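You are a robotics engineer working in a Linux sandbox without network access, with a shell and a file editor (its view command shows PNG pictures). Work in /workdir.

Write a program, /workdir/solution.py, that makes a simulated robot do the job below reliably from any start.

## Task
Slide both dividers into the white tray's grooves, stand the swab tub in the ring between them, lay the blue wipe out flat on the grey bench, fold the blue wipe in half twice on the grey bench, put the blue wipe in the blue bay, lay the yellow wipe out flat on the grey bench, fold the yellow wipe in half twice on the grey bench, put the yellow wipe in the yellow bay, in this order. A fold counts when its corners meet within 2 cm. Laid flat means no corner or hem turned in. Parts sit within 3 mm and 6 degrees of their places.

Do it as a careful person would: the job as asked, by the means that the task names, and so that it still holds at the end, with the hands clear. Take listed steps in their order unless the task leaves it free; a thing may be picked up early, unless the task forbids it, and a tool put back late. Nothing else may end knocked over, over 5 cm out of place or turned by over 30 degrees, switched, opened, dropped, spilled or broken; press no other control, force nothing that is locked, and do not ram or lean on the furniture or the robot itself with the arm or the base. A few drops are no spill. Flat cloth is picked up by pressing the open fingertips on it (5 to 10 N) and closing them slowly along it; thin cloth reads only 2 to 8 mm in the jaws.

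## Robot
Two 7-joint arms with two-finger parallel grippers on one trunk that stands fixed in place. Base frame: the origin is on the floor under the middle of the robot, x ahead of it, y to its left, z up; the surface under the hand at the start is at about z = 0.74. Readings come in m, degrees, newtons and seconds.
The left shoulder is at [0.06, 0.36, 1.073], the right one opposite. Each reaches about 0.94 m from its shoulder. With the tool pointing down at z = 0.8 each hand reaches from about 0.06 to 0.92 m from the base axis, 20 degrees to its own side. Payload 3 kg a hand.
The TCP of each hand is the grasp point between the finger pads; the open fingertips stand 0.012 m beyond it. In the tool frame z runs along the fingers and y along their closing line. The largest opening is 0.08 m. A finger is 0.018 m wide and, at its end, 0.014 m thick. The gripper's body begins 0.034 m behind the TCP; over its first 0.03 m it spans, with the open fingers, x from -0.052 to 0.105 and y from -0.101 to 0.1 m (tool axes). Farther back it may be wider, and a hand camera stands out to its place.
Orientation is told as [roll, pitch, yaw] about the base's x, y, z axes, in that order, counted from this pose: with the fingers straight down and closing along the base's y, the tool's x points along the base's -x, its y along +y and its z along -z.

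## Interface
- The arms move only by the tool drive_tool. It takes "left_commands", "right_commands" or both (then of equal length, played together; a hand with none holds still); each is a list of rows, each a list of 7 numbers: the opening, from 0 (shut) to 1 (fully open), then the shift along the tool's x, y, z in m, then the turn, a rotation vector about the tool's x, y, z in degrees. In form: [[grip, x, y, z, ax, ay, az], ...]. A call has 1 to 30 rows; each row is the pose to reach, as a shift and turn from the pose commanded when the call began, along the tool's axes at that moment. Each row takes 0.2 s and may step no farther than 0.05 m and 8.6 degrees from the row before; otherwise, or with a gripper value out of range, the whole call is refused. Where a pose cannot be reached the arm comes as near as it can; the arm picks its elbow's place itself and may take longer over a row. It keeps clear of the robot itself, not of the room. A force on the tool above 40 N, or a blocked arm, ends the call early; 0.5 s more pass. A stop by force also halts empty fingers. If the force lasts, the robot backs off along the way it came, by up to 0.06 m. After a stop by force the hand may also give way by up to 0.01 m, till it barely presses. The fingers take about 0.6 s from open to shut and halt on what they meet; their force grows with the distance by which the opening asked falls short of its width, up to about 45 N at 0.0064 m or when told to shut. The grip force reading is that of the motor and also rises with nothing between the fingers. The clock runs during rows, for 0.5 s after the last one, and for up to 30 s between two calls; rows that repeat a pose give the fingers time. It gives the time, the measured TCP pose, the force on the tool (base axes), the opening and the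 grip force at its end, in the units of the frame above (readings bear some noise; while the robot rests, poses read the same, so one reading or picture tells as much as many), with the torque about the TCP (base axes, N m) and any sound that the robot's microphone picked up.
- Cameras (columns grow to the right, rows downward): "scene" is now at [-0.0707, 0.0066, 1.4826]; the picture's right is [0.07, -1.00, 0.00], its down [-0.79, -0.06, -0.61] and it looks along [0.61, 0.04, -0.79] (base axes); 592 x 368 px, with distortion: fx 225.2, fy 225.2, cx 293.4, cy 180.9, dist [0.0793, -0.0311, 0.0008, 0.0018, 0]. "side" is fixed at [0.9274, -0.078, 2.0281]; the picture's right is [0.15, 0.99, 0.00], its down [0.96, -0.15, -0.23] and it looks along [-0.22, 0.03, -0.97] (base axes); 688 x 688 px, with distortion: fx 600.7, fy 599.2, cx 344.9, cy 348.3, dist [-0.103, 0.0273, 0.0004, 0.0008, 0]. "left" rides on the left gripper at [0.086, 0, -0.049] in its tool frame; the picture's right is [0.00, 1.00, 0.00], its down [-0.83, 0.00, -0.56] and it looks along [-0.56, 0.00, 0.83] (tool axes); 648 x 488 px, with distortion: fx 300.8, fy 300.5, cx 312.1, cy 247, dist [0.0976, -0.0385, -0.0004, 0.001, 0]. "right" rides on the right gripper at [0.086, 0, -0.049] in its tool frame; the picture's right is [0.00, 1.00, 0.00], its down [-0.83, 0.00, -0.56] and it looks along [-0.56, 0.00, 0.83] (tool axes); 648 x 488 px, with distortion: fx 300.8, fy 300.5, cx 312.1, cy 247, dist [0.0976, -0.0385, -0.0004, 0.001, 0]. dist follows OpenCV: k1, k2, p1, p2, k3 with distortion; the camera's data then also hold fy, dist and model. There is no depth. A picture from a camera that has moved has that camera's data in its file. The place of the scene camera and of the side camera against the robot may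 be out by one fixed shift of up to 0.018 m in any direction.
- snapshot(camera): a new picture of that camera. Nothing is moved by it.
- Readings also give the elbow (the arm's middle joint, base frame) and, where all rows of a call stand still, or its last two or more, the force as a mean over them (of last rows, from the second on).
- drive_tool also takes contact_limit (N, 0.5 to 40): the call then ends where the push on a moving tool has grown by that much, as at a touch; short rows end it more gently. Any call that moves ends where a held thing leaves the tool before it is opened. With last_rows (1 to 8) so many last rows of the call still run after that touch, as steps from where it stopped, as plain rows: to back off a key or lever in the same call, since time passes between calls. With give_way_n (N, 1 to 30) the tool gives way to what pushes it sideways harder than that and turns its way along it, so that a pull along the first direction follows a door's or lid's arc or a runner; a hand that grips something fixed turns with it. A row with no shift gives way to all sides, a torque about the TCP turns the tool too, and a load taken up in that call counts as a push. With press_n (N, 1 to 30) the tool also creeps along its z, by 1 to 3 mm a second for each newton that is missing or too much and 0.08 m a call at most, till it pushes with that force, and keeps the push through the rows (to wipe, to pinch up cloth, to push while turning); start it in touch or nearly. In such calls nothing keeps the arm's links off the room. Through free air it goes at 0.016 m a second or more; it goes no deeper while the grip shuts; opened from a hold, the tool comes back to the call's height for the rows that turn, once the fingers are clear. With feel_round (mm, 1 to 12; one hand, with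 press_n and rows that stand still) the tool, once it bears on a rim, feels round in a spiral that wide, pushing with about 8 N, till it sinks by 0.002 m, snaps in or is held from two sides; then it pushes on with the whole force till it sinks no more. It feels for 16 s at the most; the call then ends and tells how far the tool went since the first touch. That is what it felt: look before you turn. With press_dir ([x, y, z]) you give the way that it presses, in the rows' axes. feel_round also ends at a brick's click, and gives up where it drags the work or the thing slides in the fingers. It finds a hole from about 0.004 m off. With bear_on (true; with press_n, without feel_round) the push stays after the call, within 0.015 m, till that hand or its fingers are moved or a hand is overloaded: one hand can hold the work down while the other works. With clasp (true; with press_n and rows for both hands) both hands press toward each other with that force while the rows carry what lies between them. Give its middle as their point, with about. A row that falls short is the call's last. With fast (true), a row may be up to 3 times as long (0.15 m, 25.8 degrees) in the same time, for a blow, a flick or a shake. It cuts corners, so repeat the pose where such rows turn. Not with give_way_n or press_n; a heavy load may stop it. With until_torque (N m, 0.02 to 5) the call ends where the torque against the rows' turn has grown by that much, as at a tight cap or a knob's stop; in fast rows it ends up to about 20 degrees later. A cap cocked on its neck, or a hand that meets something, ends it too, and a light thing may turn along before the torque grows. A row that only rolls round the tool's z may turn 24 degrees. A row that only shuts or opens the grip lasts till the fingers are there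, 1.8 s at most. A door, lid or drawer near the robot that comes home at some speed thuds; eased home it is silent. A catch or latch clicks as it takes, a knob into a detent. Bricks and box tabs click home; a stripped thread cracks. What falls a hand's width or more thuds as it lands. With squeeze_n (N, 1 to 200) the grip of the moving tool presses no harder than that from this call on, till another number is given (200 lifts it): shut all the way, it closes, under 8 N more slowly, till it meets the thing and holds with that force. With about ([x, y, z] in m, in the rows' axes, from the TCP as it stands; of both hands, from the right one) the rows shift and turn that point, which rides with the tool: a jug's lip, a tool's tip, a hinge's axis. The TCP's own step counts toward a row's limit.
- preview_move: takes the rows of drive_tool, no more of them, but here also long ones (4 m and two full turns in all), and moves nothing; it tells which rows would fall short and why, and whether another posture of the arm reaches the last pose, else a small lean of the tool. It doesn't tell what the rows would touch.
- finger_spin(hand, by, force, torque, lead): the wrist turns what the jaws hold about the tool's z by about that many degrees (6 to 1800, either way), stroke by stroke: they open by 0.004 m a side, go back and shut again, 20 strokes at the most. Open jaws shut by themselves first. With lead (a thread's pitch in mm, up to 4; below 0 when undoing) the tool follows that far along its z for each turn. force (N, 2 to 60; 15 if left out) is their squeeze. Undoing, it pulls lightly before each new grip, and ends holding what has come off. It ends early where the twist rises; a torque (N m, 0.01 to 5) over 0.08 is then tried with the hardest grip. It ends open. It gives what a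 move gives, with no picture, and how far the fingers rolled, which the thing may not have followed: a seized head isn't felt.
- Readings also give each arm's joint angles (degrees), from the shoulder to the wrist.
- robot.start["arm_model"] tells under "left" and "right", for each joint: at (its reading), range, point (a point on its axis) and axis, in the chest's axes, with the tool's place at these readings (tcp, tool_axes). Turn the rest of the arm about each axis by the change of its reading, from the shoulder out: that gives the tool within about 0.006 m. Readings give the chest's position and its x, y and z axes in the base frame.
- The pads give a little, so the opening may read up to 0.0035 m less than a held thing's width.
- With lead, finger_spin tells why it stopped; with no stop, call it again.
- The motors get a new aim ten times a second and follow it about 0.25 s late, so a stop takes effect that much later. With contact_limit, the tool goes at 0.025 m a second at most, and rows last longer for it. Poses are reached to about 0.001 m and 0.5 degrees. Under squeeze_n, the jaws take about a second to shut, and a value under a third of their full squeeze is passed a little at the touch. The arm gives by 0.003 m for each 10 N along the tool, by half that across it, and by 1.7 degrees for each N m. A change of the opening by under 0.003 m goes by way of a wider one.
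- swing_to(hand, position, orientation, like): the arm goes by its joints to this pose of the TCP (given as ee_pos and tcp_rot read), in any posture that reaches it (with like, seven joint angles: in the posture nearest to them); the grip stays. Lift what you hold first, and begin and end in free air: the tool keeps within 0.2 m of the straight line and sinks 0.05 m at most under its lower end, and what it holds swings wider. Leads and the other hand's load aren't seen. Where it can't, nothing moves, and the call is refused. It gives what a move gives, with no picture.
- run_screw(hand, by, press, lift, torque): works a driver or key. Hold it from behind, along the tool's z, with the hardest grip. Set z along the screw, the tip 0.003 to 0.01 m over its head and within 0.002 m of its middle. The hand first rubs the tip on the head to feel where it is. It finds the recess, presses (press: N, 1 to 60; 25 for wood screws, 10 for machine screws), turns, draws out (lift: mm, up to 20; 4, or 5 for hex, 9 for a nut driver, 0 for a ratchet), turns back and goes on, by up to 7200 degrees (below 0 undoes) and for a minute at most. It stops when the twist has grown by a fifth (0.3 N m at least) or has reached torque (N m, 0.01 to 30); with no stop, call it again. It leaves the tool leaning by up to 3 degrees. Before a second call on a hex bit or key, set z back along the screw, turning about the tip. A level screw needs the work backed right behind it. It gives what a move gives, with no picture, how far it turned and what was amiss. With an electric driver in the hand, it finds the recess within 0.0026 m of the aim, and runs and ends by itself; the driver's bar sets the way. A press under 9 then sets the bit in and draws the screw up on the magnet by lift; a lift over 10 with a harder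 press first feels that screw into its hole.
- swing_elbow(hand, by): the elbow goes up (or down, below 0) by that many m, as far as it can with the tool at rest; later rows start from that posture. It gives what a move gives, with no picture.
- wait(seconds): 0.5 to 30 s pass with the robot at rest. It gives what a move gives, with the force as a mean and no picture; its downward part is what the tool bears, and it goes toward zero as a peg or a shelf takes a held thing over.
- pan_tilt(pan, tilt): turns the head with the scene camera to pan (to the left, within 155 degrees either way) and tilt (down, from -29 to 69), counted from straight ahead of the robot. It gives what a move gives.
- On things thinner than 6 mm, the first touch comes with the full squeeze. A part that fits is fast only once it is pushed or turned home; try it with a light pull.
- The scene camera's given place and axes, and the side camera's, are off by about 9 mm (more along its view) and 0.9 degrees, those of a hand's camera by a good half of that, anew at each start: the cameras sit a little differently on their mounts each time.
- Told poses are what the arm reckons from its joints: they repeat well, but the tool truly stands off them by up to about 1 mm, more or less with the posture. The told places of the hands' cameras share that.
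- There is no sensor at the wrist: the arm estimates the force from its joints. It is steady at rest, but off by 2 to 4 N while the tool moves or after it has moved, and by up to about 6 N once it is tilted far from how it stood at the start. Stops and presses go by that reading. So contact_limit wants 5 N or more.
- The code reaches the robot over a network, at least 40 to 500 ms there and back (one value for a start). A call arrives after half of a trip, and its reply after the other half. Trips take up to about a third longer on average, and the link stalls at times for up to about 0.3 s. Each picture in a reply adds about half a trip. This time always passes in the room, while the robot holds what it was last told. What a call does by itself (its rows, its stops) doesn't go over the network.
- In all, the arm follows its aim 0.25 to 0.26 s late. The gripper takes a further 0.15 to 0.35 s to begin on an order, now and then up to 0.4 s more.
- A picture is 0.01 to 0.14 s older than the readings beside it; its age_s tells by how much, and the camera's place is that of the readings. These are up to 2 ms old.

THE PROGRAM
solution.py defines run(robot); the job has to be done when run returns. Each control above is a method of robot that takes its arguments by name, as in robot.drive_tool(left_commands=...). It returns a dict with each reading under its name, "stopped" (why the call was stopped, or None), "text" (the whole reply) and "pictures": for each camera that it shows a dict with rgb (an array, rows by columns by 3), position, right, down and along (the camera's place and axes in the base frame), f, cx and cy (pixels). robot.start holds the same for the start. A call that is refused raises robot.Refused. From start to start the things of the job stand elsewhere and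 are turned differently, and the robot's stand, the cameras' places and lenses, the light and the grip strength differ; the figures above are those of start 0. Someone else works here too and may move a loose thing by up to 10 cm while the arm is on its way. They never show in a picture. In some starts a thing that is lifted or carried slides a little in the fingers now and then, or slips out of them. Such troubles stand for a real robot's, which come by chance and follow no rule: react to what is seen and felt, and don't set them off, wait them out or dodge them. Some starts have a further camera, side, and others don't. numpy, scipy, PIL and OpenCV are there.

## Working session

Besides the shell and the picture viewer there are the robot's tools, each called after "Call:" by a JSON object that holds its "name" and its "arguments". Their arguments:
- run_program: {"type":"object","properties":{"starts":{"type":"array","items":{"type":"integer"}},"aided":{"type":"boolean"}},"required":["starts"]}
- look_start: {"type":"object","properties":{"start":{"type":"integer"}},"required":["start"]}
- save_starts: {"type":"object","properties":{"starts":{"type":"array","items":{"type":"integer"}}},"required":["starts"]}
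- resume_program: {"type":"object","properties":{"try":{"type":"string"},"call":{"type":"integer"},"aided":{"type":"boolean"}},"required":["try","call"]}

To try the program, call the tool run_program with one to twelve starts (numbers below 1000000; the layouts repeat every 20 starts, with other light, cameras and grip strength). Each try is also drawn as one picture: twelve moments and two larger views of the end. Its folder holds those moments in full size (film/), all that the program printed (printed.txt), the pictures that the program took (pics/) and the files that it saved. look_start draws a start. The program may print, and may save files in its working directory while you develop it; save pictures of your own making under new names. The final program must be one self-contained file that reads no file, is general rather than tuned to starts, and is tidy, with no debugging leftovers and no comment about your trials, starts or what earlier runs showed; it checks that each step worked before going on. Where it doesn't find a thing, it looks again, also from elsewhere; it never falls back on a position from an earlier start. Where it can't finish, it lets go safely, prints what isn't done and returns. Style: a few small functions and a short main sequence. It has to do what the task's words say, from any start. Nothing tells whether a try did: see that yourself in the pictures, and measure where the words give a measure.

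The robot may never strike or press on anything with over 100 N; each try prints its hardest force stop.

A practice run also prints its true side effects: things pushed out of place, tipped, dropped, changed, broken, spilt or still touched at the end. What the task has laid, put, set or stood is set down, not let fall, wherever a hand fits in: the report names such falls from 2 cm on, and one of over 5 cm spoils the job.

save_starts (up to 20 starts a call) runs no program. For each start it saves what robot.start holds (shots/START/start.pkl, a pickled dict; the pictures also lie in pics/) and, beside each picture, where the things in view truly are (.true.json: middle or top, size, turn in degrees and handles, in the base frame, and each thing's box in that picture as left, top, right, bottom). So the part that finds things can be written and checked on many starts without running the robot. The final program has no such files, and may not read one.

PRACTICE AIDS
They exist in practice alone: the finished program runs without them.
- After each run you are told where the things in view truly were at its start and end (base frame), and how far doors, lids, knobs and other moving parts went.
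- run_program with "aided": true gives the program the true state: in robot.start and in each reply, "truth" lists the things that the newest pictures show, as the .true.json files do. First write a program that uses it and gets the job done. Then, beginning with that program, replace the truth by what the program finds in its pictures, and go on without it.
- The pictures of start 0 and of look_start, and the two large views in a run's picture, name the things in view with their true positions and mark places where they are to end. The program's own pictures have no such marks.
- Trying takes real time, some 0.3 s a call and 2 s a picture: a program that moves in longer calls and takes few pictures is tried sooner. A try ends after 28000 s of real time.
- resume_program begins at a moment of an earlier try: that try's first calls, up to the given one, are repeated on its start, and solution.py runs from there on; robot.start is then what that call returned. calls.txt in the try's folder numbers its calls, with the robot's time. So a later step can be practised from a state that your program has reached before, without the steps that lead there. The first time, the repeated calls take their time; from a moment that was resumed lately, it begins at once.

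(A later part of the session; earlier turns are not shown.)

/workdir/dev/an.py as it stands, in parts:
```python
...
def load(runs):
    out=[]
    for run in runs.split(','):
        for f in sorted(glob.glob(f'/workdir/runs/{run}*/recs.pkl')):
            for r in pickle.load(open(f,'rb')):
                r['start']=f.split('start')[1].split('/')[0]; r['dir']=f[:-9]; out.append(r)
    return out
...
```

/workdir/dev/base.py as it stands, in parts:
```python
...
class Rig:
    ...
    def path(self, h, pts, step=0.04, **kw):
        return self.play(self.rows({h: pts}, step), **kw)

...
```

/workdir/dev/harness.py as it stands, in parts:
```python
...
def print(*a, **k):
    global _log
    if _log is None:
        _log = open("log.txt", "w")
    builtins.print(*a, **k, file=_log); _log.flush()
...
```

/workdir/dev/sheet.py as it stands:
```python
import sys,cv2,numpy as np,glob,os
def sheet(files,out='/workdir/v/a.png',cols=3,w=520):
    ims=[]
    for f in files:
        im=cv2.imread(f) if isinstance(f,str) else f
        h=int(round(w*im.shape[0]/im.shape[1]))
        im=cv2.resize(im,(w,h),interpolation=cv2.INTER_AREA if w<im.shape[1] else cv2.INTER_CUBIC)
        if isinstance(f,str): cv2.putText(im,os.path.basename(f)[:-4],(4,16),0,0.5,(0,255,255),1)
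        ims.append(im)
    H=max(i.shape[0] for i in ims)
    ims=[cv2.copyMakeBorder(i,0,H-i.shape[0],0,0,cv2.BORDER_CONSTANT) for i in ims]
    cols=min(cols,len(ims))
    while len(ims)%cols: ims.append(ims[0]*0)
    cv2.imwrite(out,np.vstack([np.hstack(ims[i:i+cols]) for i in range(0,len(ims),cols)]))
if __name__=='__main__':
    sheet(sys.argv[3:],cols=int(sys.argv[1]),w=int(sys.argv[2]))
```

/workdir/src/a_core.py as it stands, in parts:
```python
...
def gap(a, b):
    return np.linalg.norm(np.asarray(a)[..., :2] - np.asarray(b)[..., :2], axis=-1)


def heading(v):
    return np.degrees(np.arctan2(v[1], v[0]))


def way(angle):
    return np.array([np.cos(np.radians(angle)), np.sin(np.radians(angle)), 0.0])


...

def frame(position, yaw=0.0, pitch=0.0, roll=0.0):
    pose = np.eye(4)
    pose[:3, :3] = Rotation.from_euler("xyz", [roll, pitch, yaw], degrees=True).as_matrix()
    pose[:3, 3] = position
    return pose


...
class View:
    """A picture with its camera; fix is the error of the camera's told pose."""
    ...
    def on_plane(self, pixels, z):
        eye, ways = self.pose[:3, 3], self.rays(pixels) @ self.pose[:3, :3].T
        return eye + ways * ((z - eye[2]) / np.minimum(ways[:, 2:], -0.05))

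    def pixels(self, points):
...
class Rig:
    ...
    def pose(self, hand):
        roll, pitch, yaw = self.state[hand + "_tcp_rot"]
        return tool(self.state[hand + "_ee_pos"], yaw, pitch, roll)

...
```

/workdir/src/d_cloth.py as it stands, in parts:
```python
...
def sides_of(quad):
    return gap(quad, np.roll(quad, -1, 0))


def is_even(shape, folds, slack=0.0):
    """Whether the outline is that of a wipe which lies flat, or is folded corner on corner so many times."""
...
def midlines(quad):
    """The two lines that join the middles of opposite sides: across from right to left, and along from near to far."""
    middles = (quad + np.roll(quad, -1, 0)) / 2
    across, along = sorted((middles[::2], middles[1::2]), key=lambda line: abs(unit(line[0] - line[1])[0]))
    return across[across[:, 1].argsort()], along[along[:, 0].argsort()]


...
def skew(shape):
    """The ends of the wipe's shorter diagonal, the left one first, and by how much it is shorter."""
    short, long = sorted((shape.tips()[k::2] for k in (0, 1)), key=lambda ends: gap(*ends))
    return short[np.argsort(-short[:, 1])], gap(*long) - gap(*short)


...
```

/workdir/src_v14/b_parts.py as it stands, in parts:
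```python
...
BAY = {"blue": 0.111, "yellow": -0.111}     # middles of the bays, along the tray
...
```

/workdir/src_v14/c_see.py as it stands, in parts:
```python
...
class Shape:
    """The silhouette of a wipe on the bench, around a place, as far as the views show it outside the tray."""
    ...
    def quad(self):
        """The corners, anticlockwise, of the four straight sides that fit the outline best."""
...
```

Call:
{"name": "run_program", "arguments": {"starts": [302,305,307,310,311,313,314,316,318,319]}}

```text
start 302: the program ran to its end; ended at 2233 s after 1009 calls; force stops 3, the hardest at 40 N; side effects: none; picture: runs/075_start302/film.png
truly, at the start (base frame, m): red divider middle [0.787, -0.265, 0.774], turned -75.0 degrees; red divider middle [0.83, -0.254, 0.774], turned -75.0 degrees; swab tub middle [0.857, -0.039, 0.785], turned -138.0 degrees; blue wipe middle [0.616, 0.391, 0.757], its own corners [[0.575, 0.424, 0.741], [0.547, 0.365, 0.759], [0.615, 0.264, 0.741], [0.724, 0.431, 0.746]], 37% lying open; grey bench top [0.62, 0.052, 0.74], turned -90.0 degrees; blue bay top [0.64, -0.187, 0.744], turned 180.0 degrees; yellow wipe middle [0.771, 0.077, 0.754], its own corners [[0.806, 0.043, 0.742], [0.837, 0.151, 0.751], [0.709, 0.172, 0.741], [0.714, -0.045, 0.744]], 46% lying open; yellow bay top [0.64, -0.409, 0.744], turned 180.0 degrees; white tray middle [0.64, -0.298, 0.762], turned 180.0 degrees; black slotted rest middle [0.809, -0.259, 0.75], turned -75.0 degrees
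truly, at the end (base frame, m): red divider middle [0.641, -0.326, 0.772], turned 180.0 degrees; red divider middle [0.641, -0.269, 0.772], turned 180.0 degrees; swab tub middle [0.641, -0.297, 0.789], turned 110.0 degrees; blue wipe middle [0.653, -0.188, 0.749], its own corners [[0.708, -0.133, 0.756], [0.719, -0.137, 0.75], [0.711, -0.129, 0.745], [0.703, -0.125, 0.755]], 26% lying open; grey bench top [0.62, 0.052, 0.74], turned -90.0 degrees; blue bay top [0.64, -0.186, 0.744], turned 180.0 degrees; yellow wipe middle [0.65, -0.407, 0.748], its own corners [[0.694, -0.478, 0.745], [0.698, -0.476, 0.745], [0.695, -0.476, 0.755], [0.689, -0.477, 0.757]], 27% lying open; yellow bay top [0.64, -0.408, 0.744], turned 180.0 degrees; white tray middle [0.64, -0.297, 0.762], turned 180.0 degrees; black slotted rest middle [0.809, -0.259, 0.75], turned -75.0 degrees

start 305: the program ran to its end; ended at 625 s after 317 calls; force stops 2, the hardest at 40 N; side effects: none; picture: runs/075_start305/film.png
truly, at the start (base frame, m): red divider middle [0.778, -0.306, 0.774], turned -83.0 degrees; red divider middle [0.821, -0.3, 0.774], turned -83.0 degrees; swab tub middle [0.869, -0.039, 0.785], turned -48.0 degrees; blue wipe middle [0.634, 0.424, 0.758], its own corners [[0.59, 0.472, 0.741], [0.557, 0.397, 0.741], [0.609, 0.329, 0.741], [0.739, 0.453, 0.745]], 35% lying open; grey bench top [0.62, 0.052, 0.74], turned -90.0 degrees; blue bay top [0.64, -0.187, 0.744], turned 180.0 degrees; yellow wipe middle [0.716, 0.098, 0.755], its own corners [[0.749, 0.073, 0.745], [0.762, 0.186, 0.769], [0.677, 0.193, 0.741], [0.667, -0.021, 0.743]], 40% lying open; yellow bay top [0.64, -0.409, 0.744], turned 180.0 degrees; white tray middle [0.64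, -0.298, 0.762], turned 180.0 degrees; black slotted rest middle [0.799, -0.303, 0.75], turned -83.0 degrees
truly, at the end (base frame, m): red divider middle [0.641, -0.327, 0.772], turned 180.0 degrees; red divider middle [0.64, -0.269, 0.772], turned 180.0 degrees; swab tub middle [0.64, -0.298, 0.789], turned -160.0 degrees; blue wipe middle [0.644, -0.182, 0.748], its own corners [[0.709, -0.129, 0.747], [0.704, -0.127, 0.753], [0.702, -0.123, 0.749], [0.708, -0.127, 0.75]], 27% lying open; grey bench top [0.62, 0.052, 0.74], turned -90.0 degrees; blue bay top [0.64, -0.187, 0.744], turned 180.0 degrees; yellow wipe middle [0.647, -0.409, 0.748], its own corners [[0.698, -0.474, 0.754], [0.701, -0.473, 0.75], [0.702, -0.472, 0.749], [0.698, -0.475, 0.745]], 26% lying open; yellow bay top [0.64, -0.409, 0.744], turned 180.0 degrees; white tray middle [0.64, -0.298, 0.762], turned 180.0 degrees; black slotted rest middle [0.799, -0.303, 0.75], turned -83.0 degrees

start 307: the program ran to its end; ended at 565 s after 308 calls; force stops 1, the hardest at 40 N; side effects: none; picture: runs/075_start307/film.png
truly, at the start (base frame, m): red divider middle [0.805, -0.308, 0.774], turned -111.0 degrees; red divider middle [0.846, -0.324, 0.774], turned -111.0 degrees; swab tub middle [0.833, -0.005, 0.785], turned -55.0 degrees; blue wipe middle [0.664, 0.406, 0.757], its own corners [[0.613, 0.418, 0.741], [0.618, 0.336, 0.745], [0.721, 0.307, 0.744], [0.718, 0.497, 0.746]], 37% lying open; grey bench top [0.62, 0.052, 0.74], turned -90.0 degrees; blue bay top [0.64, -0.187, 0.744], turned 180.0 degrees; yellow wipe middle [0.735, 0.11, 0.755], its own corners [[0.754, 0.07, 0.741], [0.819, 0.146, 0.769], [0.664, 0.217, 0.741], [0.672, 0.008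, 0.744]], 40% lying open; yellow bay top [0.64, -0.409, 0.744], turned 180.0 degrees; white tray middle [0.64, -0.298, 0.762], turned 180.0 degrees; black slotted rest middle [0.826, -0.316, 0.75], turned -111.0 degrees
truly, at the end (base frame, m): red divider middle [0.641, -0.327, 0.772], turned 180.0 degrees; red divider middle [0.64, -0.269, 0.772], turned 180.0 degrees; swab tub middle [0.64, -0.297, 0.789], turned -170.0 degrees; blue wipe middle [0.653, -0.177, 0.748], its own corners [[0.707, -0.122, 0.755], [0.706, -0.114, 0.752], [0.709, -0.116, 0.748], [0.712, -0.117, 0.745]], 26% lying open; grey bench top [0.62, 0.052, 0.74], turned -90.0 degrees; blue bay top [0.64, -0.187, 0.744], turned 180.0 degrees; yellow wipe middle [0.646, -0.417, 0.748], its own corners [[0.7, -0.474, 0.754], [0.705, -0.471, 0.75], [0.707, -0.476, 0.748], [0.705, -0.479, 0.745]], 27% lying open; yellow bay top [0.64, -0.409, 0.744], turned 180.0 degrees; white tray middle [0.64, -0.298, 0.762], turned 180.0 degrees; black slotted rest middle [0.826, -0.316, 0.75], turned -111.0 degrees

start 310: the program ran to its end; ended at 606 s after 305 calls; force stops 1, the hardest at 40 N; side effects: none; picture: runs/075_start310/film.png
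truly, at the start (base frame, m): red divider middle [0.776, -0.251, 0.774], turned -88.0 degrees; red divider middle [0.82, -0.25, 0.774], turned -88.0 degrees; swab tub middle [0.774, -0.023, 0.785], turned 123.0 degrees; blue wipe middle [0.681, 0.397, 0.758], its own corners [[0.608, 0.453, 0.741], [0.593, 0.371, 0.741], [0.675, 0.287, 0.741], [0.768, 0.452, 0.746]], 33% lying open; grey bench top [0.62, 0.052, 0.74], turned -90.0 degrees; blue bay top [0.64, -0.187, 0.744], turned 180.0 degrees; yellow wipe middle [0.824, 0.113, 0.756], its own corners [[0.857, 0.059, 0.743], [0.905, 0.146, 0.777], [0.749, 0.212, 0.741], [0.776, 0.01, 0.745]], 39% lying open; yellow bay top [0.64, -0.409, 0.744], turned 180.0 degrees; white tray middle [0.64, -0.298, 0.762], turned 180.0 degrees; black slotted rest middle [0.798, -0.25, 0.75], turned -88.0 degrees
truly, at the end (base frame, m): red divider middle [0.641, -0.328, 0.772], turned 180.0 degrees; red divider middle [0.641, -0.27, 0.772], turned 180.0 degrees; swab tub middle [0.641, -0.298, 0.789], turned 8.0 degrees; blue wipe middle [0.647, -0.183, 0.749], its own corners [[0.708, -0.127, 0.75], [0.71, -0.131, 0.745], [0.711, -0.135, 0.752], [0.71, -0.129, 0.751]], 26% lying open; grey bench top [0.62, 0.052, 0.74], turned -90.0 degrees; blue bay top [0.641, -0.188, 0.744], turned 180.0 degrees; yellow wipe middle [0.651, -0.412, 0.748], its own corners [[0.704, -0.469, 0.754], [0.709, -0.468, 0.747], [0.722, -0.46, 0.75], [0.716, -0.465, 0.745]], 26% lying open; yellow bay top [0.641, -0.41, 0.744], turned 180.0 degrees; white tray middle [0.641, -0.299, 0.762], turned 180.0 degrees; black slotted rest middle [0.798, -0.25, 0.75], turned -88.0 degrees

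start 311: the program ran to its end; ended at 647 s after 331 calls; force stops 0; side effects: none; picture: runs/075_start311/film.png
truly, at the start (base frame, m): red divider middle [0.777, -0.239, 0.774], turned -99.0 degrees; red divider middle [0.82, -0.246, 0.774], turned -99.0 degrees; swab tub middle [0.68, -0.018, 0.785], turned -155.0 degrees; blue wipe middle [0.658, 0.434, 0.758], its own corners [[0.607, 0.449, 0.741], [0.624, 0.37, 0.752], [0.66, 0.337, 0.741], [0.749, 0.493, 0.748]], 31% lying open; grey bench top [0.62, 0.052, 0.74], turned -90.0 degrees; blue bay top [0.64, -0.187, 0.744], turned 180.0 degrees; yellow wipe middle [0.818, 0.146, 0.757], its own corners [[0.858, 0.11, 0.741], [0.862, 0.23, 0.762], [0.766, 0.225, 0.743], [0.803, 0.032, 0.747]], 34% lying open; yellow bay top [0.64, -0.409, 0.744], turned 180.0 degrees; white tray middle [0.64, -0.298, 0.762], turned 180.0 degrees; black slotted rest middle [0.799, -0.243, 0.75], turned -99.0 degrees
truly, at the end (base frame, m): red divider middle [0.641, -0.326, 0.772], turned 180.0 degrees; red divider middle [0.639, -0.269, 0.772], turned 180.0 degrees; swab tub middle [0.641, -0.297, 0.789], turned 86.0 degrees; blue wipe middle [0.649, -0.183, 0.748], its own corners [[0.715, -0.132, 0.745], [0.711, -0.135, 0.754], [0.711, -0.129, 0.751], [0.712, -0.128, 0.747]], 26% lying open; grey bench top [0.62, 0.052, 0.74], turned -90.0 degrees; blue bay top [0.64, -0.187, 0.744], turned 180.0 degrees; yellow wipe middle [0.654, -0.406, 0.748], its own corners [[0.706, -0.466, 0.759], [0.714, -0.462, 0.751], [0.714, -0.462, 0.749], [0.713, -0.462, 0.745]], 27% lying open; yellow bay top [0.64, -0.409, 0.744], turned 180.0 degrees; white tray middle [0.64, -0.298, 0.762], turned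 180.0 degrees; black slotted rest middle [0.799, -0.243, 0.75], turned -99.0 degrees

start 313: the program ran to its end; ended at 904 s after 466 calls; force stops 2, the hardest at 40 N; side effects: none; picture: runs/075_start313/film.png
truly, at the start (base frame, m): red divider middle [0.806, -0.373, 0.774], turned -117.0 degrees; red divider middle [0.845, -0.394, 0.774], turned -117.0 degrees; swab tub middle [0.716, -0.089, 0.785], turned -150.0 degrees; blue wipe middle [0.717, 0.312, 0.758], its own corners [[0.645, 0.371, 0.744], [0.645, 0.277, 0.741], [0.7, 0.226, 0.743], [0.807, 0.375, 0.746]], 34% lying open; grey bench top [0.62, 0.002, 0.74], turned -90.0 degrees; blue bay top [0.64, -0.237, 0.744], turned 180.0 degrees; yellow wipe middle [0.721, 0.026, 0.756], its own corners [[0.733, -0.03, 0.741], [0.812, 0.035, 0.773], [0.68, 0.143, 0.741], [0.634, -0.059, 0.742]], 40% lying open; yellow bay top [0.64, -0.459, 0.744], turned 180.0 degrees; white tray middle [0.64, -0.348, 0.762], turned 180.0 degrees; black slotted rest middle [0.825, -0.383, 0.75], turned -117.0 degrees
truly, at the end (base frame, m): red divider middle [0.642, -0.377, 0.772], turned -180.0 degrees; red divider middle [0.641, -0.319, 0.772], turned -180.0 degrees; swab tub middle [0.642, -0.349, 0.789], turned 98.0 degrees; blue wipe middle [0.648, -0.236, 0.75], its own corners [[0.715, -0.187, 0.747], [0.711, -0.189, 0.754], [0.712, -0.183, 0.75], [0.711, -0.183, 0.746]], 25% lying open; grey bench top [0.62, 0.002, 0.74], turned -90.0 degrees; blue bay top [0.641, -0.237, 0.744], turned -180.0 degrees; yellow wipe middle [0.649, -0.457, 0.748], its own corners [[0.702, -0.516, 0.758], [0.703, -0.52, 0.747], [0.705, -0.522, 0.752], [0.708, -0.515, 0.755]], 26% lying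 open; yellow bay top [0.641, -0.459, 0.744], turned -180.0 degrees; white tray middle [0.641, -0.348, 0.762], turned -180.0 degrees; black slotted rest middle [0.826, -0.384, 0.75], turned -117.0 degrees

start 314: the program ran to its end; ended at 3757 s after 1531 calls; force stops 3, the hardest at 40 N; side effects: none; picture: runs/075_start314/film.png
truly, at the start (base frame, m): red divider middle [0.842, -0.238, 0.774], turned -85.0 degrees; red divider middle [0.886, -0.234, 0.774], turned -85.0 degrees; swab tub middle [0.733, -0.033, 0.785], turned 53.0 degrees; blue wipe middle [0.656, 0.395, 0.759], its own corners [[0.615, 0.438, 0.741], [0.584, 0.361, 0.741], [0.618, 0.308, 0.742], [0.753, 0.426, 0.746]], 33% lying open; grey bench top [0.62, 0.052, 0.74], turned -90.0 degrees; blue bay top [0.64, -0.187, 0.744], turned 180.0 degrees; yellow wipe middle [0.76, 0.085, 0.755], its own corners [[0.804, 0.049, 0.741], [0.815, 0.171, 0.746], [0.677, 0.15, 0.741], [0.748, -0.018, 0.755]], 38% lying open; yellow bay top [0.64, -0.409, 0.744], turned 180.0 degrees; white tray middle [0.64, -0.298, 0.762], turned 180.0 degrees
truly, at the end (base frame, m): red divider middle [0.64, -0.326, 0.772], turned -180.0 degrees; red divider middle [0.641, -0.268, 0.772], turned -180.0 degrees; swab tub middle [0.64, -0.296, 0.789], turned -62.0 degrees; blue wipe middle [0.648, -0.175, 0.749], its own corners [[0.715, -0.123, 0.749], [0.708, -0.118, 0.754], [0.704, -0.12, 0.759], [0.703, -0.126, 0.759]], 26% lying open; grey bench top [0.62, 0.052, 0.74], turned -90.0 degrees; blue bay top [0.64, -0.186, 0.744], turned 180.0 degrees; yellow wipe middle [0.645, -0.405, 0.752], its own corners [[0.694, -0.46, 0.745], [0.699, -0.465, 0.753], [0.698, -0.471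, 0.756], [0.667, -0.469, 0.751]], 26% lying open; yellow bay top [0.64, -0.408, 0.744], turned 180.0 degrees; white tray middle [0.64, -0.297, 0.762], turned 180.0 degrees; black slotted rest middle [0.864, -0.236, 0.75], turned -85.0 degrees

start 316: the program ran to its end; ended at 547 s after 292 calls; force stops 0; side effects: none; picture: runs/075_start316/film.png
truly, at the start (base frame, m): red divider middle [0.796, -0.301, 0.774], turned -90.0 degrees; red divider middle [0.84, -0.301, 0.774], turned -90.0 degrees; swab tub middle [0.855, -0.048, 0.785], turned -7.0 degrees; blue wipe middle [0.686, 0.396, 0.759], its own corners [[0.643, 0.464, 0.741], [0.614, 0.391, 0.741], [0.625, 0.317, 0.741], [0.797, 0.415, 0.744]], 33% lying open; grey bench top [0.62, 0.052, 0.74], turned -90.0 degrees; blue bay top [0.64, -0.187, 0.744], turned 180.0 degrees; yellow wipe middle [0.732, 0.106, 0.754], its own corners [[0.76, 0.086, 0.741], [0.786, 0.18, 0.743], [0.654, 0.189, 0.741], [0.687, -0.017, 0.743]], 40% lying open; yellow bay top [0.64, -0.409, 0.744], turned 180.0 degrees; white tray middle [0.64, -0.298, 0.762], turned 180.0 degrees; black slotted rest middle [0.818, -0.301, 0.75], turned -90.0 degrees
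truly, at the end (base frame, m): red divider middle [0.641, -0.329, 0.772], turned 180.0 degrees; red divider middle [0.64, -0.27, 0.772], turned 180.0 degrees; swab tub middle [0.641, -0.3, 0.789], turned -118.0 degrees; blue wipe middle [0.647, -0.19, 0.748], its own corners [[0.714, -0.138, 0.747], [0.709, -0.141, 0.751], [0.708, -0.134, 0.75], [0.71, -0.134, 0.747]], 27% lying open; grey bench top [0.62, 0.052, 0.74], turned -90.0 degrees; blue bay top [0.64, -0.188, 0.744], turned 180.0 degrees; yellow wipe middle [0.647, -0.416, 0.748], its own corners [[0.696, -0.482, 0.752], [0.701, -0.479, 0.749], [0.703, -0.476, 0.749], [0.7, -0.481, 0.745]], 26% lying open; yellow bay top [0.64, -0.41, 0.744], turned 180.0 degrees; white tray middle [0.64, -0.299, 0.762], turned 180.0 degrees; black slotted rest middle [0.818, -0.301, 0.75], turned -90.0 degrees

start 318: the program ran to its end; ended at 714 s after 347 calls; force stops 2, the hardest at 40 N; side effects: none; picture: runs/075_start318/film.png
truly, at the start (base frame, m): red divider middle [0.795, -0.219, 0.774], turned -106.0 degrees; red divider middle [0.838, -0.232, 0.774], turned -106.0 degrees; swab tub middle [0.768, -0.033, 0.785], turned 166.0 degrees; blue wipe middle [0.593, 0.392, 0.759], its own corners [[0.52, 0.401, 0.741], [0.545, 0.333, 0.741], [0.597, 0.306, 0.741], [0.656, 0.477, 0.746]], 32% lying open; grey bench top [0.62, 0.052, 0.74], turned -90.0 degrees; blue bay top [0.64, -0.187, 0.744], turned 180.0 degrees; yellow wipe middle [0.724, 0.104, 0.756], its own corners [[0.761, 0.054, 0.742], [0.811, 0.145, 0.77], [0.66, 0.213, 0.741], [0.656, 0.001, 0.744]], 41% lying open; yellow bay top [0.64, -0.409, 0.744], turned 180.0 degrees; white tray middle [0.64, -0.298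, 0.762], turned 180.0 degrees; black slotted rest middle [0.816, -0.225, 0.75], turned -106.0 degrees
truly, at the end (base frame, m): red divider middle [0.64, -0.325, 0.772], turned 180.0 degrees; red divider middle [0.64, -0.268, 0.772], turned 180.0 degrees; swab tub middle [0.64, -0.296, 0.789], turned 50.0 degrees; blue wipe middle [0.65, -0.184, 0.749], its own corners [[0.698, -0.112, 0.749], [0.707, -0.125, 0.745], [0.708, -0.131, 0.754], [0.708, -0.129, 0.749]], 26% lying open; grey bench top [0.62, 0.052, 0.74], turned -90.0 degrees; blue bay top [0.64, -0.186, 0.744], turned 180.0 degrees; yellow wipe middle [0.647, -0.406, 0.748], its own corners [[0.699, -0.469, 0.753], [0.704, -0.465, 0.751], [0.705, -0.465, 0.75], [0.704, -0.467, 0.745]], 26% lying open; yellow bay top [0.64, -0.408, 0.744], turned 180.0 degrees; white tray middle [0.64, -0.297, 0.762], turned 180.0 degrees; black slotted rest middle [0.816, -0.225, 0.75], turned -106.0 degrees

start 319: the program ran to its end; ended at 939 s after 484 calls; force stops 2, the hardest at 40 N; side effects: none; picture: runs/075_start319/film.png
truly, at the start (base frame, m): red divider middle [0.856, -0.301, 0.774], turned -94.0 degrees; red divider middle [0.9, -0.304, 0.774], turned -94.0 degrees; swab tub middle [0.778, -0.076, 0.785], turned 59.0 degrees; blue wipe middle [0.726, 0.387, 0.759], its own corners [[0.652, 0.433, 0.741], [0.658, 0.363, 0.742], [0.726, 0.284, 0.741], [0.804, 0.454, 0.745]], 32% lying open; grey bench top [0.62, 0.052, 0.74], turned -90.0 degrees; blue bay top [0.64, -0.187, 0.744], turned 180.0 degrees; yellow wipe middle [0.739, 0.125, 0.756], its own corners [[0.76, 0.081, 0.742], [0.792, 0.202, 0.741], [0.725, 0.23, 0.741], [0.666, 0.034, 0.743]], 37%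 lying open; yellow bay top [0.64, -0.409, 0.744], turned 180.0 degrees; white tray middle [0.64, -0.298, 0.762], turned 180.0 degrees
truly, at the end (base frame, m): red divider middle [0.641, -0.327, 0.772], turned 180.0 degrees; red divider middle [0.641, -0.269, 0.772], turned 180.0 degrees; swab tub middle [0.641, -0.298, 0.789], turned -53.0 degrees; blue wipe middle [0.651, -0.185, 0.75], its own corners [[0.709, -0.124, 0.75], [0.713, -0.137, 0.753], [0.714, -0.134, 0.745], [0.711, -0.127, 0.745]], 26% lying open; grey bench top [0.62, 0.052, 0.74], turned -90.0 degrees; blue bay top [0.64, -0.187, 0.744], turned 180.0 degrees; yellow wipe middle [0.644, -0.416, 0.748], its own corners [[0.695, -0.477, 0.756], [0.705, -0.471, 0.755], [0.706, -0.473, 0.749], [0.703, -0.477, 0.745]], 25% lying open; yellow bay top [0.64, -0.409, 0.744], turned 180.0 degrees; white tray middle [0.64, -0.298, 0.762], turned 180.0 degrees; black slotted rest middle [0.878, -0.303, 0.75], turned -94.0 degrees
```

```bash
cd /workdir; ls runs/075_start310; for d in runs/075_*; do echo $d $(stat -c %y $d/film.png | cut -c12-19) $(stat -c %y $(ls $d/pics/*.png | tail -1) | cut -c12-19) $(ls $d/pics/*.png | wc -l); done; python3 - <<'E'
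import numpy as np
from itertools import combinations
D={302:([[0.708,-0.133,0.756],[0.719,-0.137,0.75],[0.711,-0.129,0.745],[0.703,-0.125,0.755]],[[0.694,-0.478,0.745],[0.698,-0.476,0.745],[0.695,-0.476,0.755],[0.689,-0.477,0.757]]),
305:([[0.709,-0.129,0.747],[0.704,-0.127,0.753],[0.702,-0.123,0.749],[0.708,-0.127,0.75]],[[0.698,-0.474,0.754],[0.701,-0.473,0.75],[0.702,-0.472,0.749],[0.698,-0.475,0.745]]),
307:([[0.707,-0.122,0.755],[0.706,-0.114,0.752],[0.709,-0.116,0.748],[0.712,-0.117,0.745]],[[0.7,-0.474,0.754],[0.705,-0.471,0.75],[0.707,-0.476,0.748],[0.705,-0.479,0.745]]),
310:([[0.708,-0.127,0.75],[0.71,-0.131,0.745],[0.711,-0.135,0.752],[0.71,-0.129,0.751]],[[0.704,-0.469,0.754],[0.709,-0.468,0.747],[0.722,-0.46,0.75],[0.716,-0.465,0.745]]),
311:([[0.715,-0.132,0.745],[0.711,-0.135,0.754],[0.711,-0.129,0.751],[0.712,-0.128,0.747]],[[0.706,-0.466,0.759],[0.714,-0.462,0.751],[0.714,-0.462,0.749],[0.713,-0.462,0.745]]),
313:([[0.715,-0.187,0.747],[0.711,-0.189,0.754],[0.712,-0.183,0.75],[0.711,-0.183,0.746]],[[0.702,-0.516,0.758],[0.703,-0.52,0.747],[0.705,-0.522,0.752],[0.708,-0.515,0.755]]),
314:([[0.715,-0.123,0.749],[0.708,-0.118,0.754],[0.704,-0.12,0.759],[0.703,-0.126,0.759]],[[0.694,-0.46,0.745],[0.699,-0.465,0.753],[0.698,-0.471,0.756],[0.667,-0.469,0.751]]),
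316:([[0.714,-0.138,0.747],[0.709,-0.141,0.751],[0.708,-0.134,0.75],[0.71,-0.134,0.747]],[[0.696,-0.482,0.752],[0.701,-0.479,0.749],[0.703,-0.476,0.749],[0.7,-0.481,0.745]]),
318:([[0.698,-0.112,0.749],[0.707,-0.125,0.745],[0.708,-0.131,0.754],[0.708,-0.129,0.749]],[[0.699,-0.469,0.753],[0.704,-0.465,0.751],[0.705,-0.465,0.75],[0.704,-0.467,0.745]]),
319:([[0.709,-0.124,0.75],[0.713,-0.137,0.753],[0.714,-0.134,0.745],[0.711,-0.127,0.745]],[[0.695,-0.477,0.756],[0.705,-0.471,0.755],[0.706,-0.473,0.749],[0.703,-0.477,0.745]])}
for k,v in D.items():
    print(k,*[f"all {1000*max(np.linalg.norm(C[i]-C[j]) for i,j in combinations(range(4),2)):.1f} adj {1000*max(np.linalg.norm(C[i]-C[i-1]) for i in range(4)):.1f} |" for C in map(np.array,v)])
E
head -5 runs/075_start310/calls.txt | cut -c1-250; grep -n -i "stop" runs/075_*/calls.txt | cut -c1-220 | head -20
```

```text
calls.txt
film
film.png
pics
printed.txt
solution.py
runs/075_start302 00:00:00 00:00:00 129
runs/075_start305 00:00:00 00:00:00 62
runs/075_start307 00:00:00 00:00:00 60
runs/075_start310 00:00:00 00:00:00 60
runs/075_start311 00:00:00 00:00:00 64
runs/075_start313 00:00:00 00:00:00 77
runs/075_start314 00:00:00 00:00:00 150
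runs/075_start316 00:00:00 00:00:00 56
runs/075_start318 00:00:00 00:00:00 61
runs/075_start319 00:00:00 00:00:00 75
302 all 20.6 adj 13.4 | all 15.0 adj 13.0 |
305 all 9.4 adj 8.1 | all 9.1 adj 9.1 |
307 all 12.2 adj 12.2 | all 11.4 adj 11.4 |
310 all 8.8 adj 8.1 | all 20.5 adj 15.6 |
311 all 10.3 adj 10.3 | all 16.2 adj 16.2 |
313 all 10.0 adj 8.3 | all 11.7 adj 11.7 |
314 all 15.9 adj 15.9 | all 32.3 adj 31.5 |
316 all 8.1 adj 7.1 | all 9.7 adj 8.1 |
318 all 22.0 adj 19.7 | all 9.6 adj 9.6 |
319 all 13.9 adj 13.9 | all 13.6 adj 13.6 |
1 0.1 s snapshot
2 3.2 s drive_tool
3 3.4 s snapshot
4 6.4 s drive_tool
5 6.6 s snapshot
```

View /workdir/runs/075_start310/film.png

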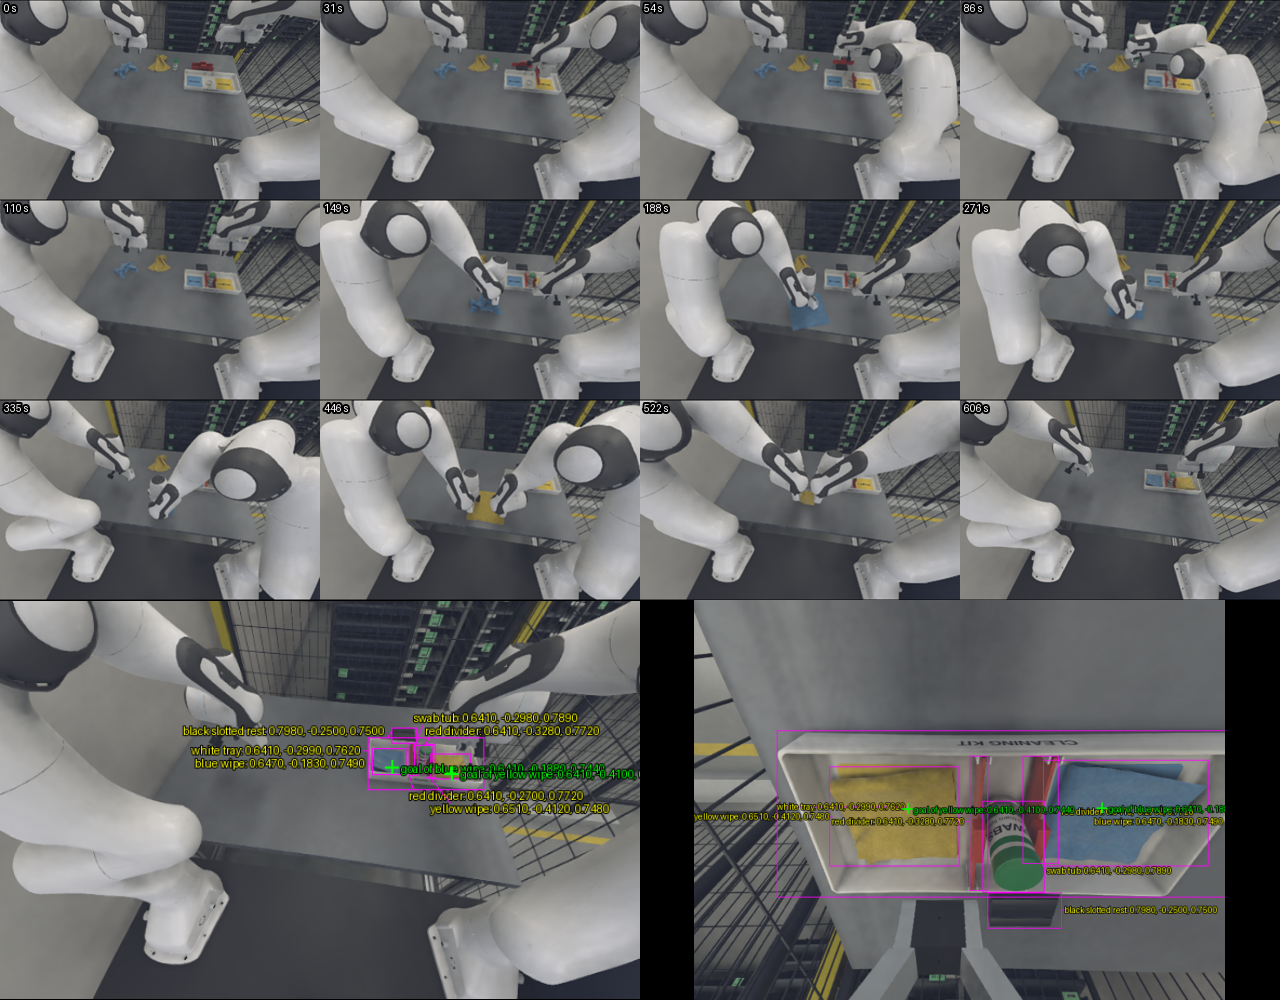

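```bash
cd /workdir/dev; cat > t50.py <<'E'
import sys,glob,json,os,cv2,numpy as np
sys.path.insert(0,'/workdir'); import solution as S
from sheet import sheet
def slack(s):
    q=s.quad(); z=np.sort(S.sides_of(q))/0.245*2
    st=max(abs(cv2.pointPolygonTest(np.float32(q[:,:2]),tuple(x[:2]),True)) for x in s.rim[::3]); bl=S.gap(q[:,None],s.rim).min(1).max()
    return max(0.86-z.min(),z.max()-1.068,(st-0.008)*20,(bl-0.0068)*12)
def pics(d):
    for f in sorted(glob.glob(d+'/pics/*.png'),key=lambda f:int(os.path.basename(f).split('_')[0])):
        yield f,json.load(open(f[:-3]+'json'))
ims=[]
for d in sorted(glob.glob('/workdir/runs/075_*')):
    st=int(d[-3:]); col=None; out=[]; n=0; ty=-0.348 if st==313 else -0.298
    for f,p in pics(d):
        if 'scene' in f and '000_' not in f: n+=1; col={3:'blue',4:'yellow'}.get(n); out.append('\n   ') if col else 0
        if not col or 'scene' in f or 'side' in f: continue
        v=S.View(dict(p,rgb=cv2.imread(f)[...,::-1]),np.zeros(6)); e=v.pose[:3,3]; t=v.on_plane([[312,185]],0.74)[0]
        try:
            if 'left' in f and e[2]>1.05 and t[0]<0.55: out.append(f"{S.Shape([v],col,S.WORK).share*100:.0f}")
            elif 'right' in f and 1.0<e[2]<1.03 and S.gap(t,S.WORK)<0.1:
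                s=S.Shape([v],col,S.WORK,reach=0.17); out.append(f"[{slack(s):.3f}]"); last=(v,s)
            elif 'right' in f and 1.0<e[2]<1.032 and abs(abs(t[1]-ty)-0.111)<0.02:
                s=S.Shape([v],col,np.array([0.64,ty+S.BAY[col],0.744]),z=0.747,reach=0.13); o=S.way(45*np.sign(S.BAY[col]))
                out.append(f"BAY[{slack(s):.3f} sh{s.share:.3f} bl{1000*S.gap(max(s.quad(),key=o.dot),s.rim).min():.1f}]")
                if (st,col) in((302,'blue'),(310,'yellow'),(314,'yellow'),(318,'blue')):
                    for vw,sh in(last,(v,s)):
                        g=(np.indices((380,380))-190)*0.0005; c=sh.middle
                        im=cv2.remap(np.uint8(np.clip(vw.rgb[...,::-1]-8,0,255)),np.float32(vw.pixels(np.dstack([c[0]-g[0],c[1]-g[1],np.full((380,380),0.747)]))),None,cv2.INTER_CUBIC)
                        im=np.uint8(np.clip(im*(220/np.percentile(im,97)),0,255)).copy(); cv2.putText(im,f"{st} {slack(sh):.3f}",(4,16),0,0.55,(0,0,255),1); ims.append(im)
        except S.Failed: out.append('?')
    print(st,*out)
sheet(ims,cols=4,w=380)
E
python3 t50.py
```

```text
302 
    49 60 64 57 68 100 101 53 53 [-0.053] [-0.052] BAY[0.087 sh0.272 bl2.5] 27 49 81 81 91 101 101 102 102 101 104 53 53 [-0.007] [-0.017] [-0.017] BAY[0.004 sh0.258 bl7.1] 
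    90 100 103 104 52 52 [0.016] [-0.023] [-0.018] BAY[0.191 sh0.251 bl2.0] 25 57 98 99 103 101 103 101 103 99 103 101 103 100 103 101 103 101 103 101 103 100 103 101 103 100 103 101 104 97 103 99 101 101 103 106 53 53 [-0.054] [-0.053] BAY[0.115 sh0.258 bl0.6]
305 
    41 77 100 100 102 102 99 99 52 52 [-0.004] [-0.004] BAY[-0.029 sh0.269 bl1.0] 
    80 99 100 51 51 [-0.024] [-0.019] BAY[0.003 sh0.274 bl1.2]
307 
    39 55 76 76 95 49 49 [-0.039] [-0.042] BAY[0.033 sh0.275 bl1.2] 
    77 80 96 96 96 96 49 49 [-0.048] [-0.047] BAY[-0.025 sh0.259 bl1.1]
310 
    41 53 101 100 99 98 51 50 [-0.015] [-0.017] BAY[-0.007 sh0.269 bl2.4] 
    79 86 99 50 50 [-0.021] [-0.021] BAY[0.056 sh0.277 bl3.5]
311 
    43 58 74 74 77 96 98 50 50 [-0.039] [-0.038] BAY[0.038 sh0.251 bl0.4] 
    78 79 81 87 98 99 50 50 [-0.040] [-0.038] BAY[0.023 sh0.273 bl4.7]
313 
    ? 65 94 98 100 51 51 [-0.025] [-0.028] BAY[0.031 sh0.255 bl3.0] 
    81 83 99 99 100 100 50 50 [0.051] [-0.002] [-0.007] 25 51 73 83 98 98 99 51 51 [-0.030] [-0.030] BAY[0.039 sh0.270 bl0.7]
314 
    51 66 80 101 101 103 103 53 53 [0.098] [0.050] [0.038] 28 38 39 40 43 51 73 73 62 99 99 101 101 51 51 [0.214] 28 28 45 73 88 101 85 82 86 100 100 100 101 52 52 [0.063] [0.019] [0.016] 27 50 89 90 98 101 102 102 52 52 [-0.037] [-0.038] BAY[0.049 sh0.276 bl2.1] 
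    76 85 89 86 98 102 103 52 52 [0.007] [0.018] [0.032] 26 20 22 21 26 32 22 31 34 33 35 57 95 96 98 97 98 96 100 51 51 [-0.018] [-0.016] BAY[0.123 sh0.279 bl1.0]
316 
    60 86 95 97 49 49 [-0.042] [-0.039] BAY[-0.016 sh0.245 bl4.1] 
    76 89 96 49 49 [-0.039] [-0.039] BAY[0.027 sh0.251 bl2.7]
318 
    39 46 72 95 97 98 50 50 [0.128] [-0.020] [-0.018] [-0.021] BAY[-0.028 sh0.242 bl2.6] 
    80 85 97 98 50 50 [-0.052] [-0.049] BAY[-0.045 sh0.244 bl2.4]
319 
    38 38 46 46 61 93 97 99 50 50 46 46 46 44 87 97 95 98 50 50 [-0.013] [-0.003] BAY[0.051 sh0.267 bl3.0] 
    81 89 99 100 50 50 [-0.034] [-0.034] BAY[-0.038 sh0.260 bl1.2]
```

View /workdir/v/a.png

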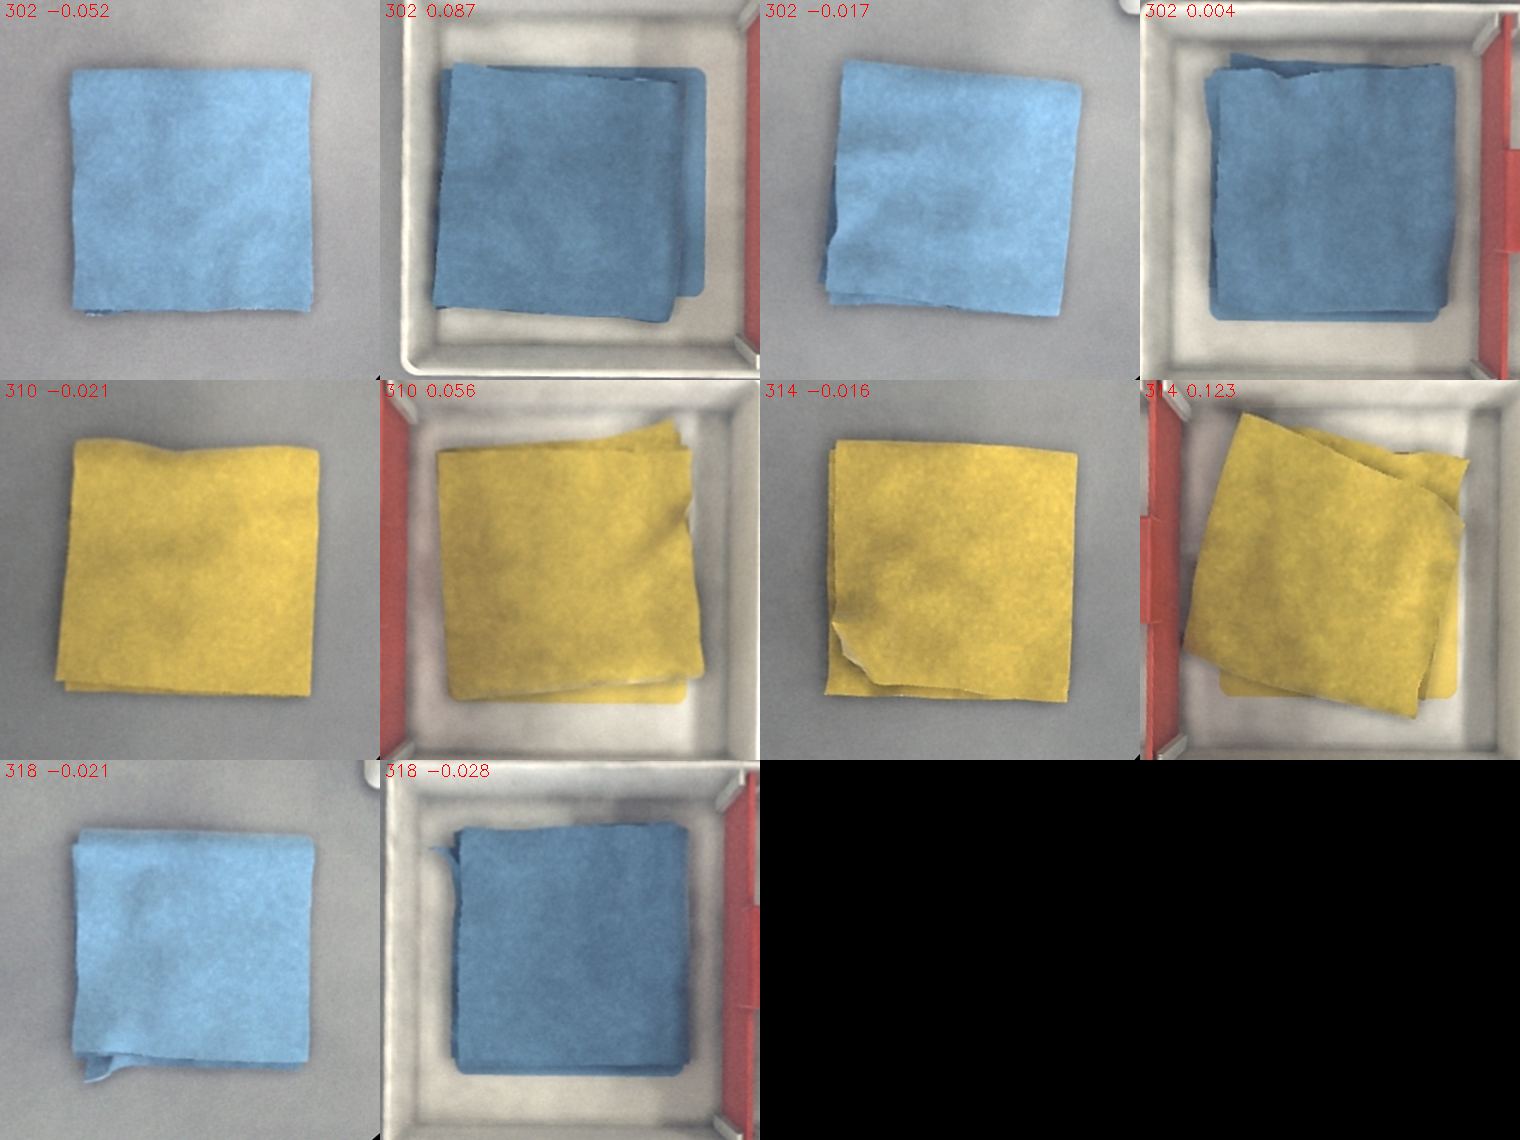

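```bash
cd /workdir/dev; cat > t51.py <<'E'
import sys,glob,json,os,cv2,numpy as np
sys.path.insert(0,'/workdir'); import solution as S
from sheet import sheet
ims=[]
for spec in sys.argv[1:]:
    st,col,a,b=spec.split(':'); d=glob.glob(f'/workdir/runs/*_start{st}')[-1]; L=[]
    for f in sorted(glob.glob(d+'/pics/*left.png'),key=lambda f:int(os.path.basename(f).split('_')[0])):
        p=json.load(open(f[:-3]+'json'))
        if p['position'][2]>1.05: L.append((f,p))
    for f,p in L[int(a):int(b) if b else None]:
        vw=S.View(dict(p,rgb=cv2.imread(f)[...,::-1]),np.zeros(6)); s=S.Shape([vw],col,S.WORK); q=s.quad()
        g=np.indices((240,240))*0.00145
        im=cv2.remap(np.uint8(np.clip(vw.rgb[...,::-1]-8,0,255)),np.float32(vw.pixels(np.dstack([0.575-g[0],0.185-g[1],np.full((240,240),0.745)]))),None,cv2.INTER_CUBIC)
        im=np.uint8(np.clip(im*(200/np.percentile(im,97)),0,255)).copy()
        stv=max(abs(cv2.pointPolygonTest(np.float32(q[:,:2]),tuple(x[:2]),True)) for x in s.rim[::3]); bl=S.gap(q[:,None],s.rim).min(1).max()
        (r,l),_=S.midlines(q)
        cv2.putText(im,f"{s.share:.2f} {'E' if S.is_even(s,0) else '-'} st{stv*1000:.0f} bl{bl*1000:.0f} t{94-S.heading(l-r):.0f} sk{S.skew(s)[1]*1000:.0f} g{S.gap(s.middle,S.WORK)*1000:.0f}",(2,12),0,0.42,(255,255,255),1); ims.append(im)
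sheet(ims,cols=8,w=240)
E
python3 t51.py 302:yellow:-38:-14 314:yellow:-8: ; awk '/snapshot/{printf "%s ", int($2-t); t=$2}' ../runs/075_start302/calls.txt | tail -c 260
```

```text
19 3 0 42 14 3 0 45 4 3 58 78 53 19 1 19 22 13 22 19 14 16 3 0 41 14 3 0 42 49 3 3 53 2 5 19 19 19 17 3 0 45 14 3 0 38 50 3 3 57 77 51 23 1 19 14 19 14 19 14 19 14 19 14 19 18 19 14 19 14 19 14 19 14 19 14 19 14 19 18 19 14 24 19 21 16 4 0 44 14 3 0 43 3 3 51 
```

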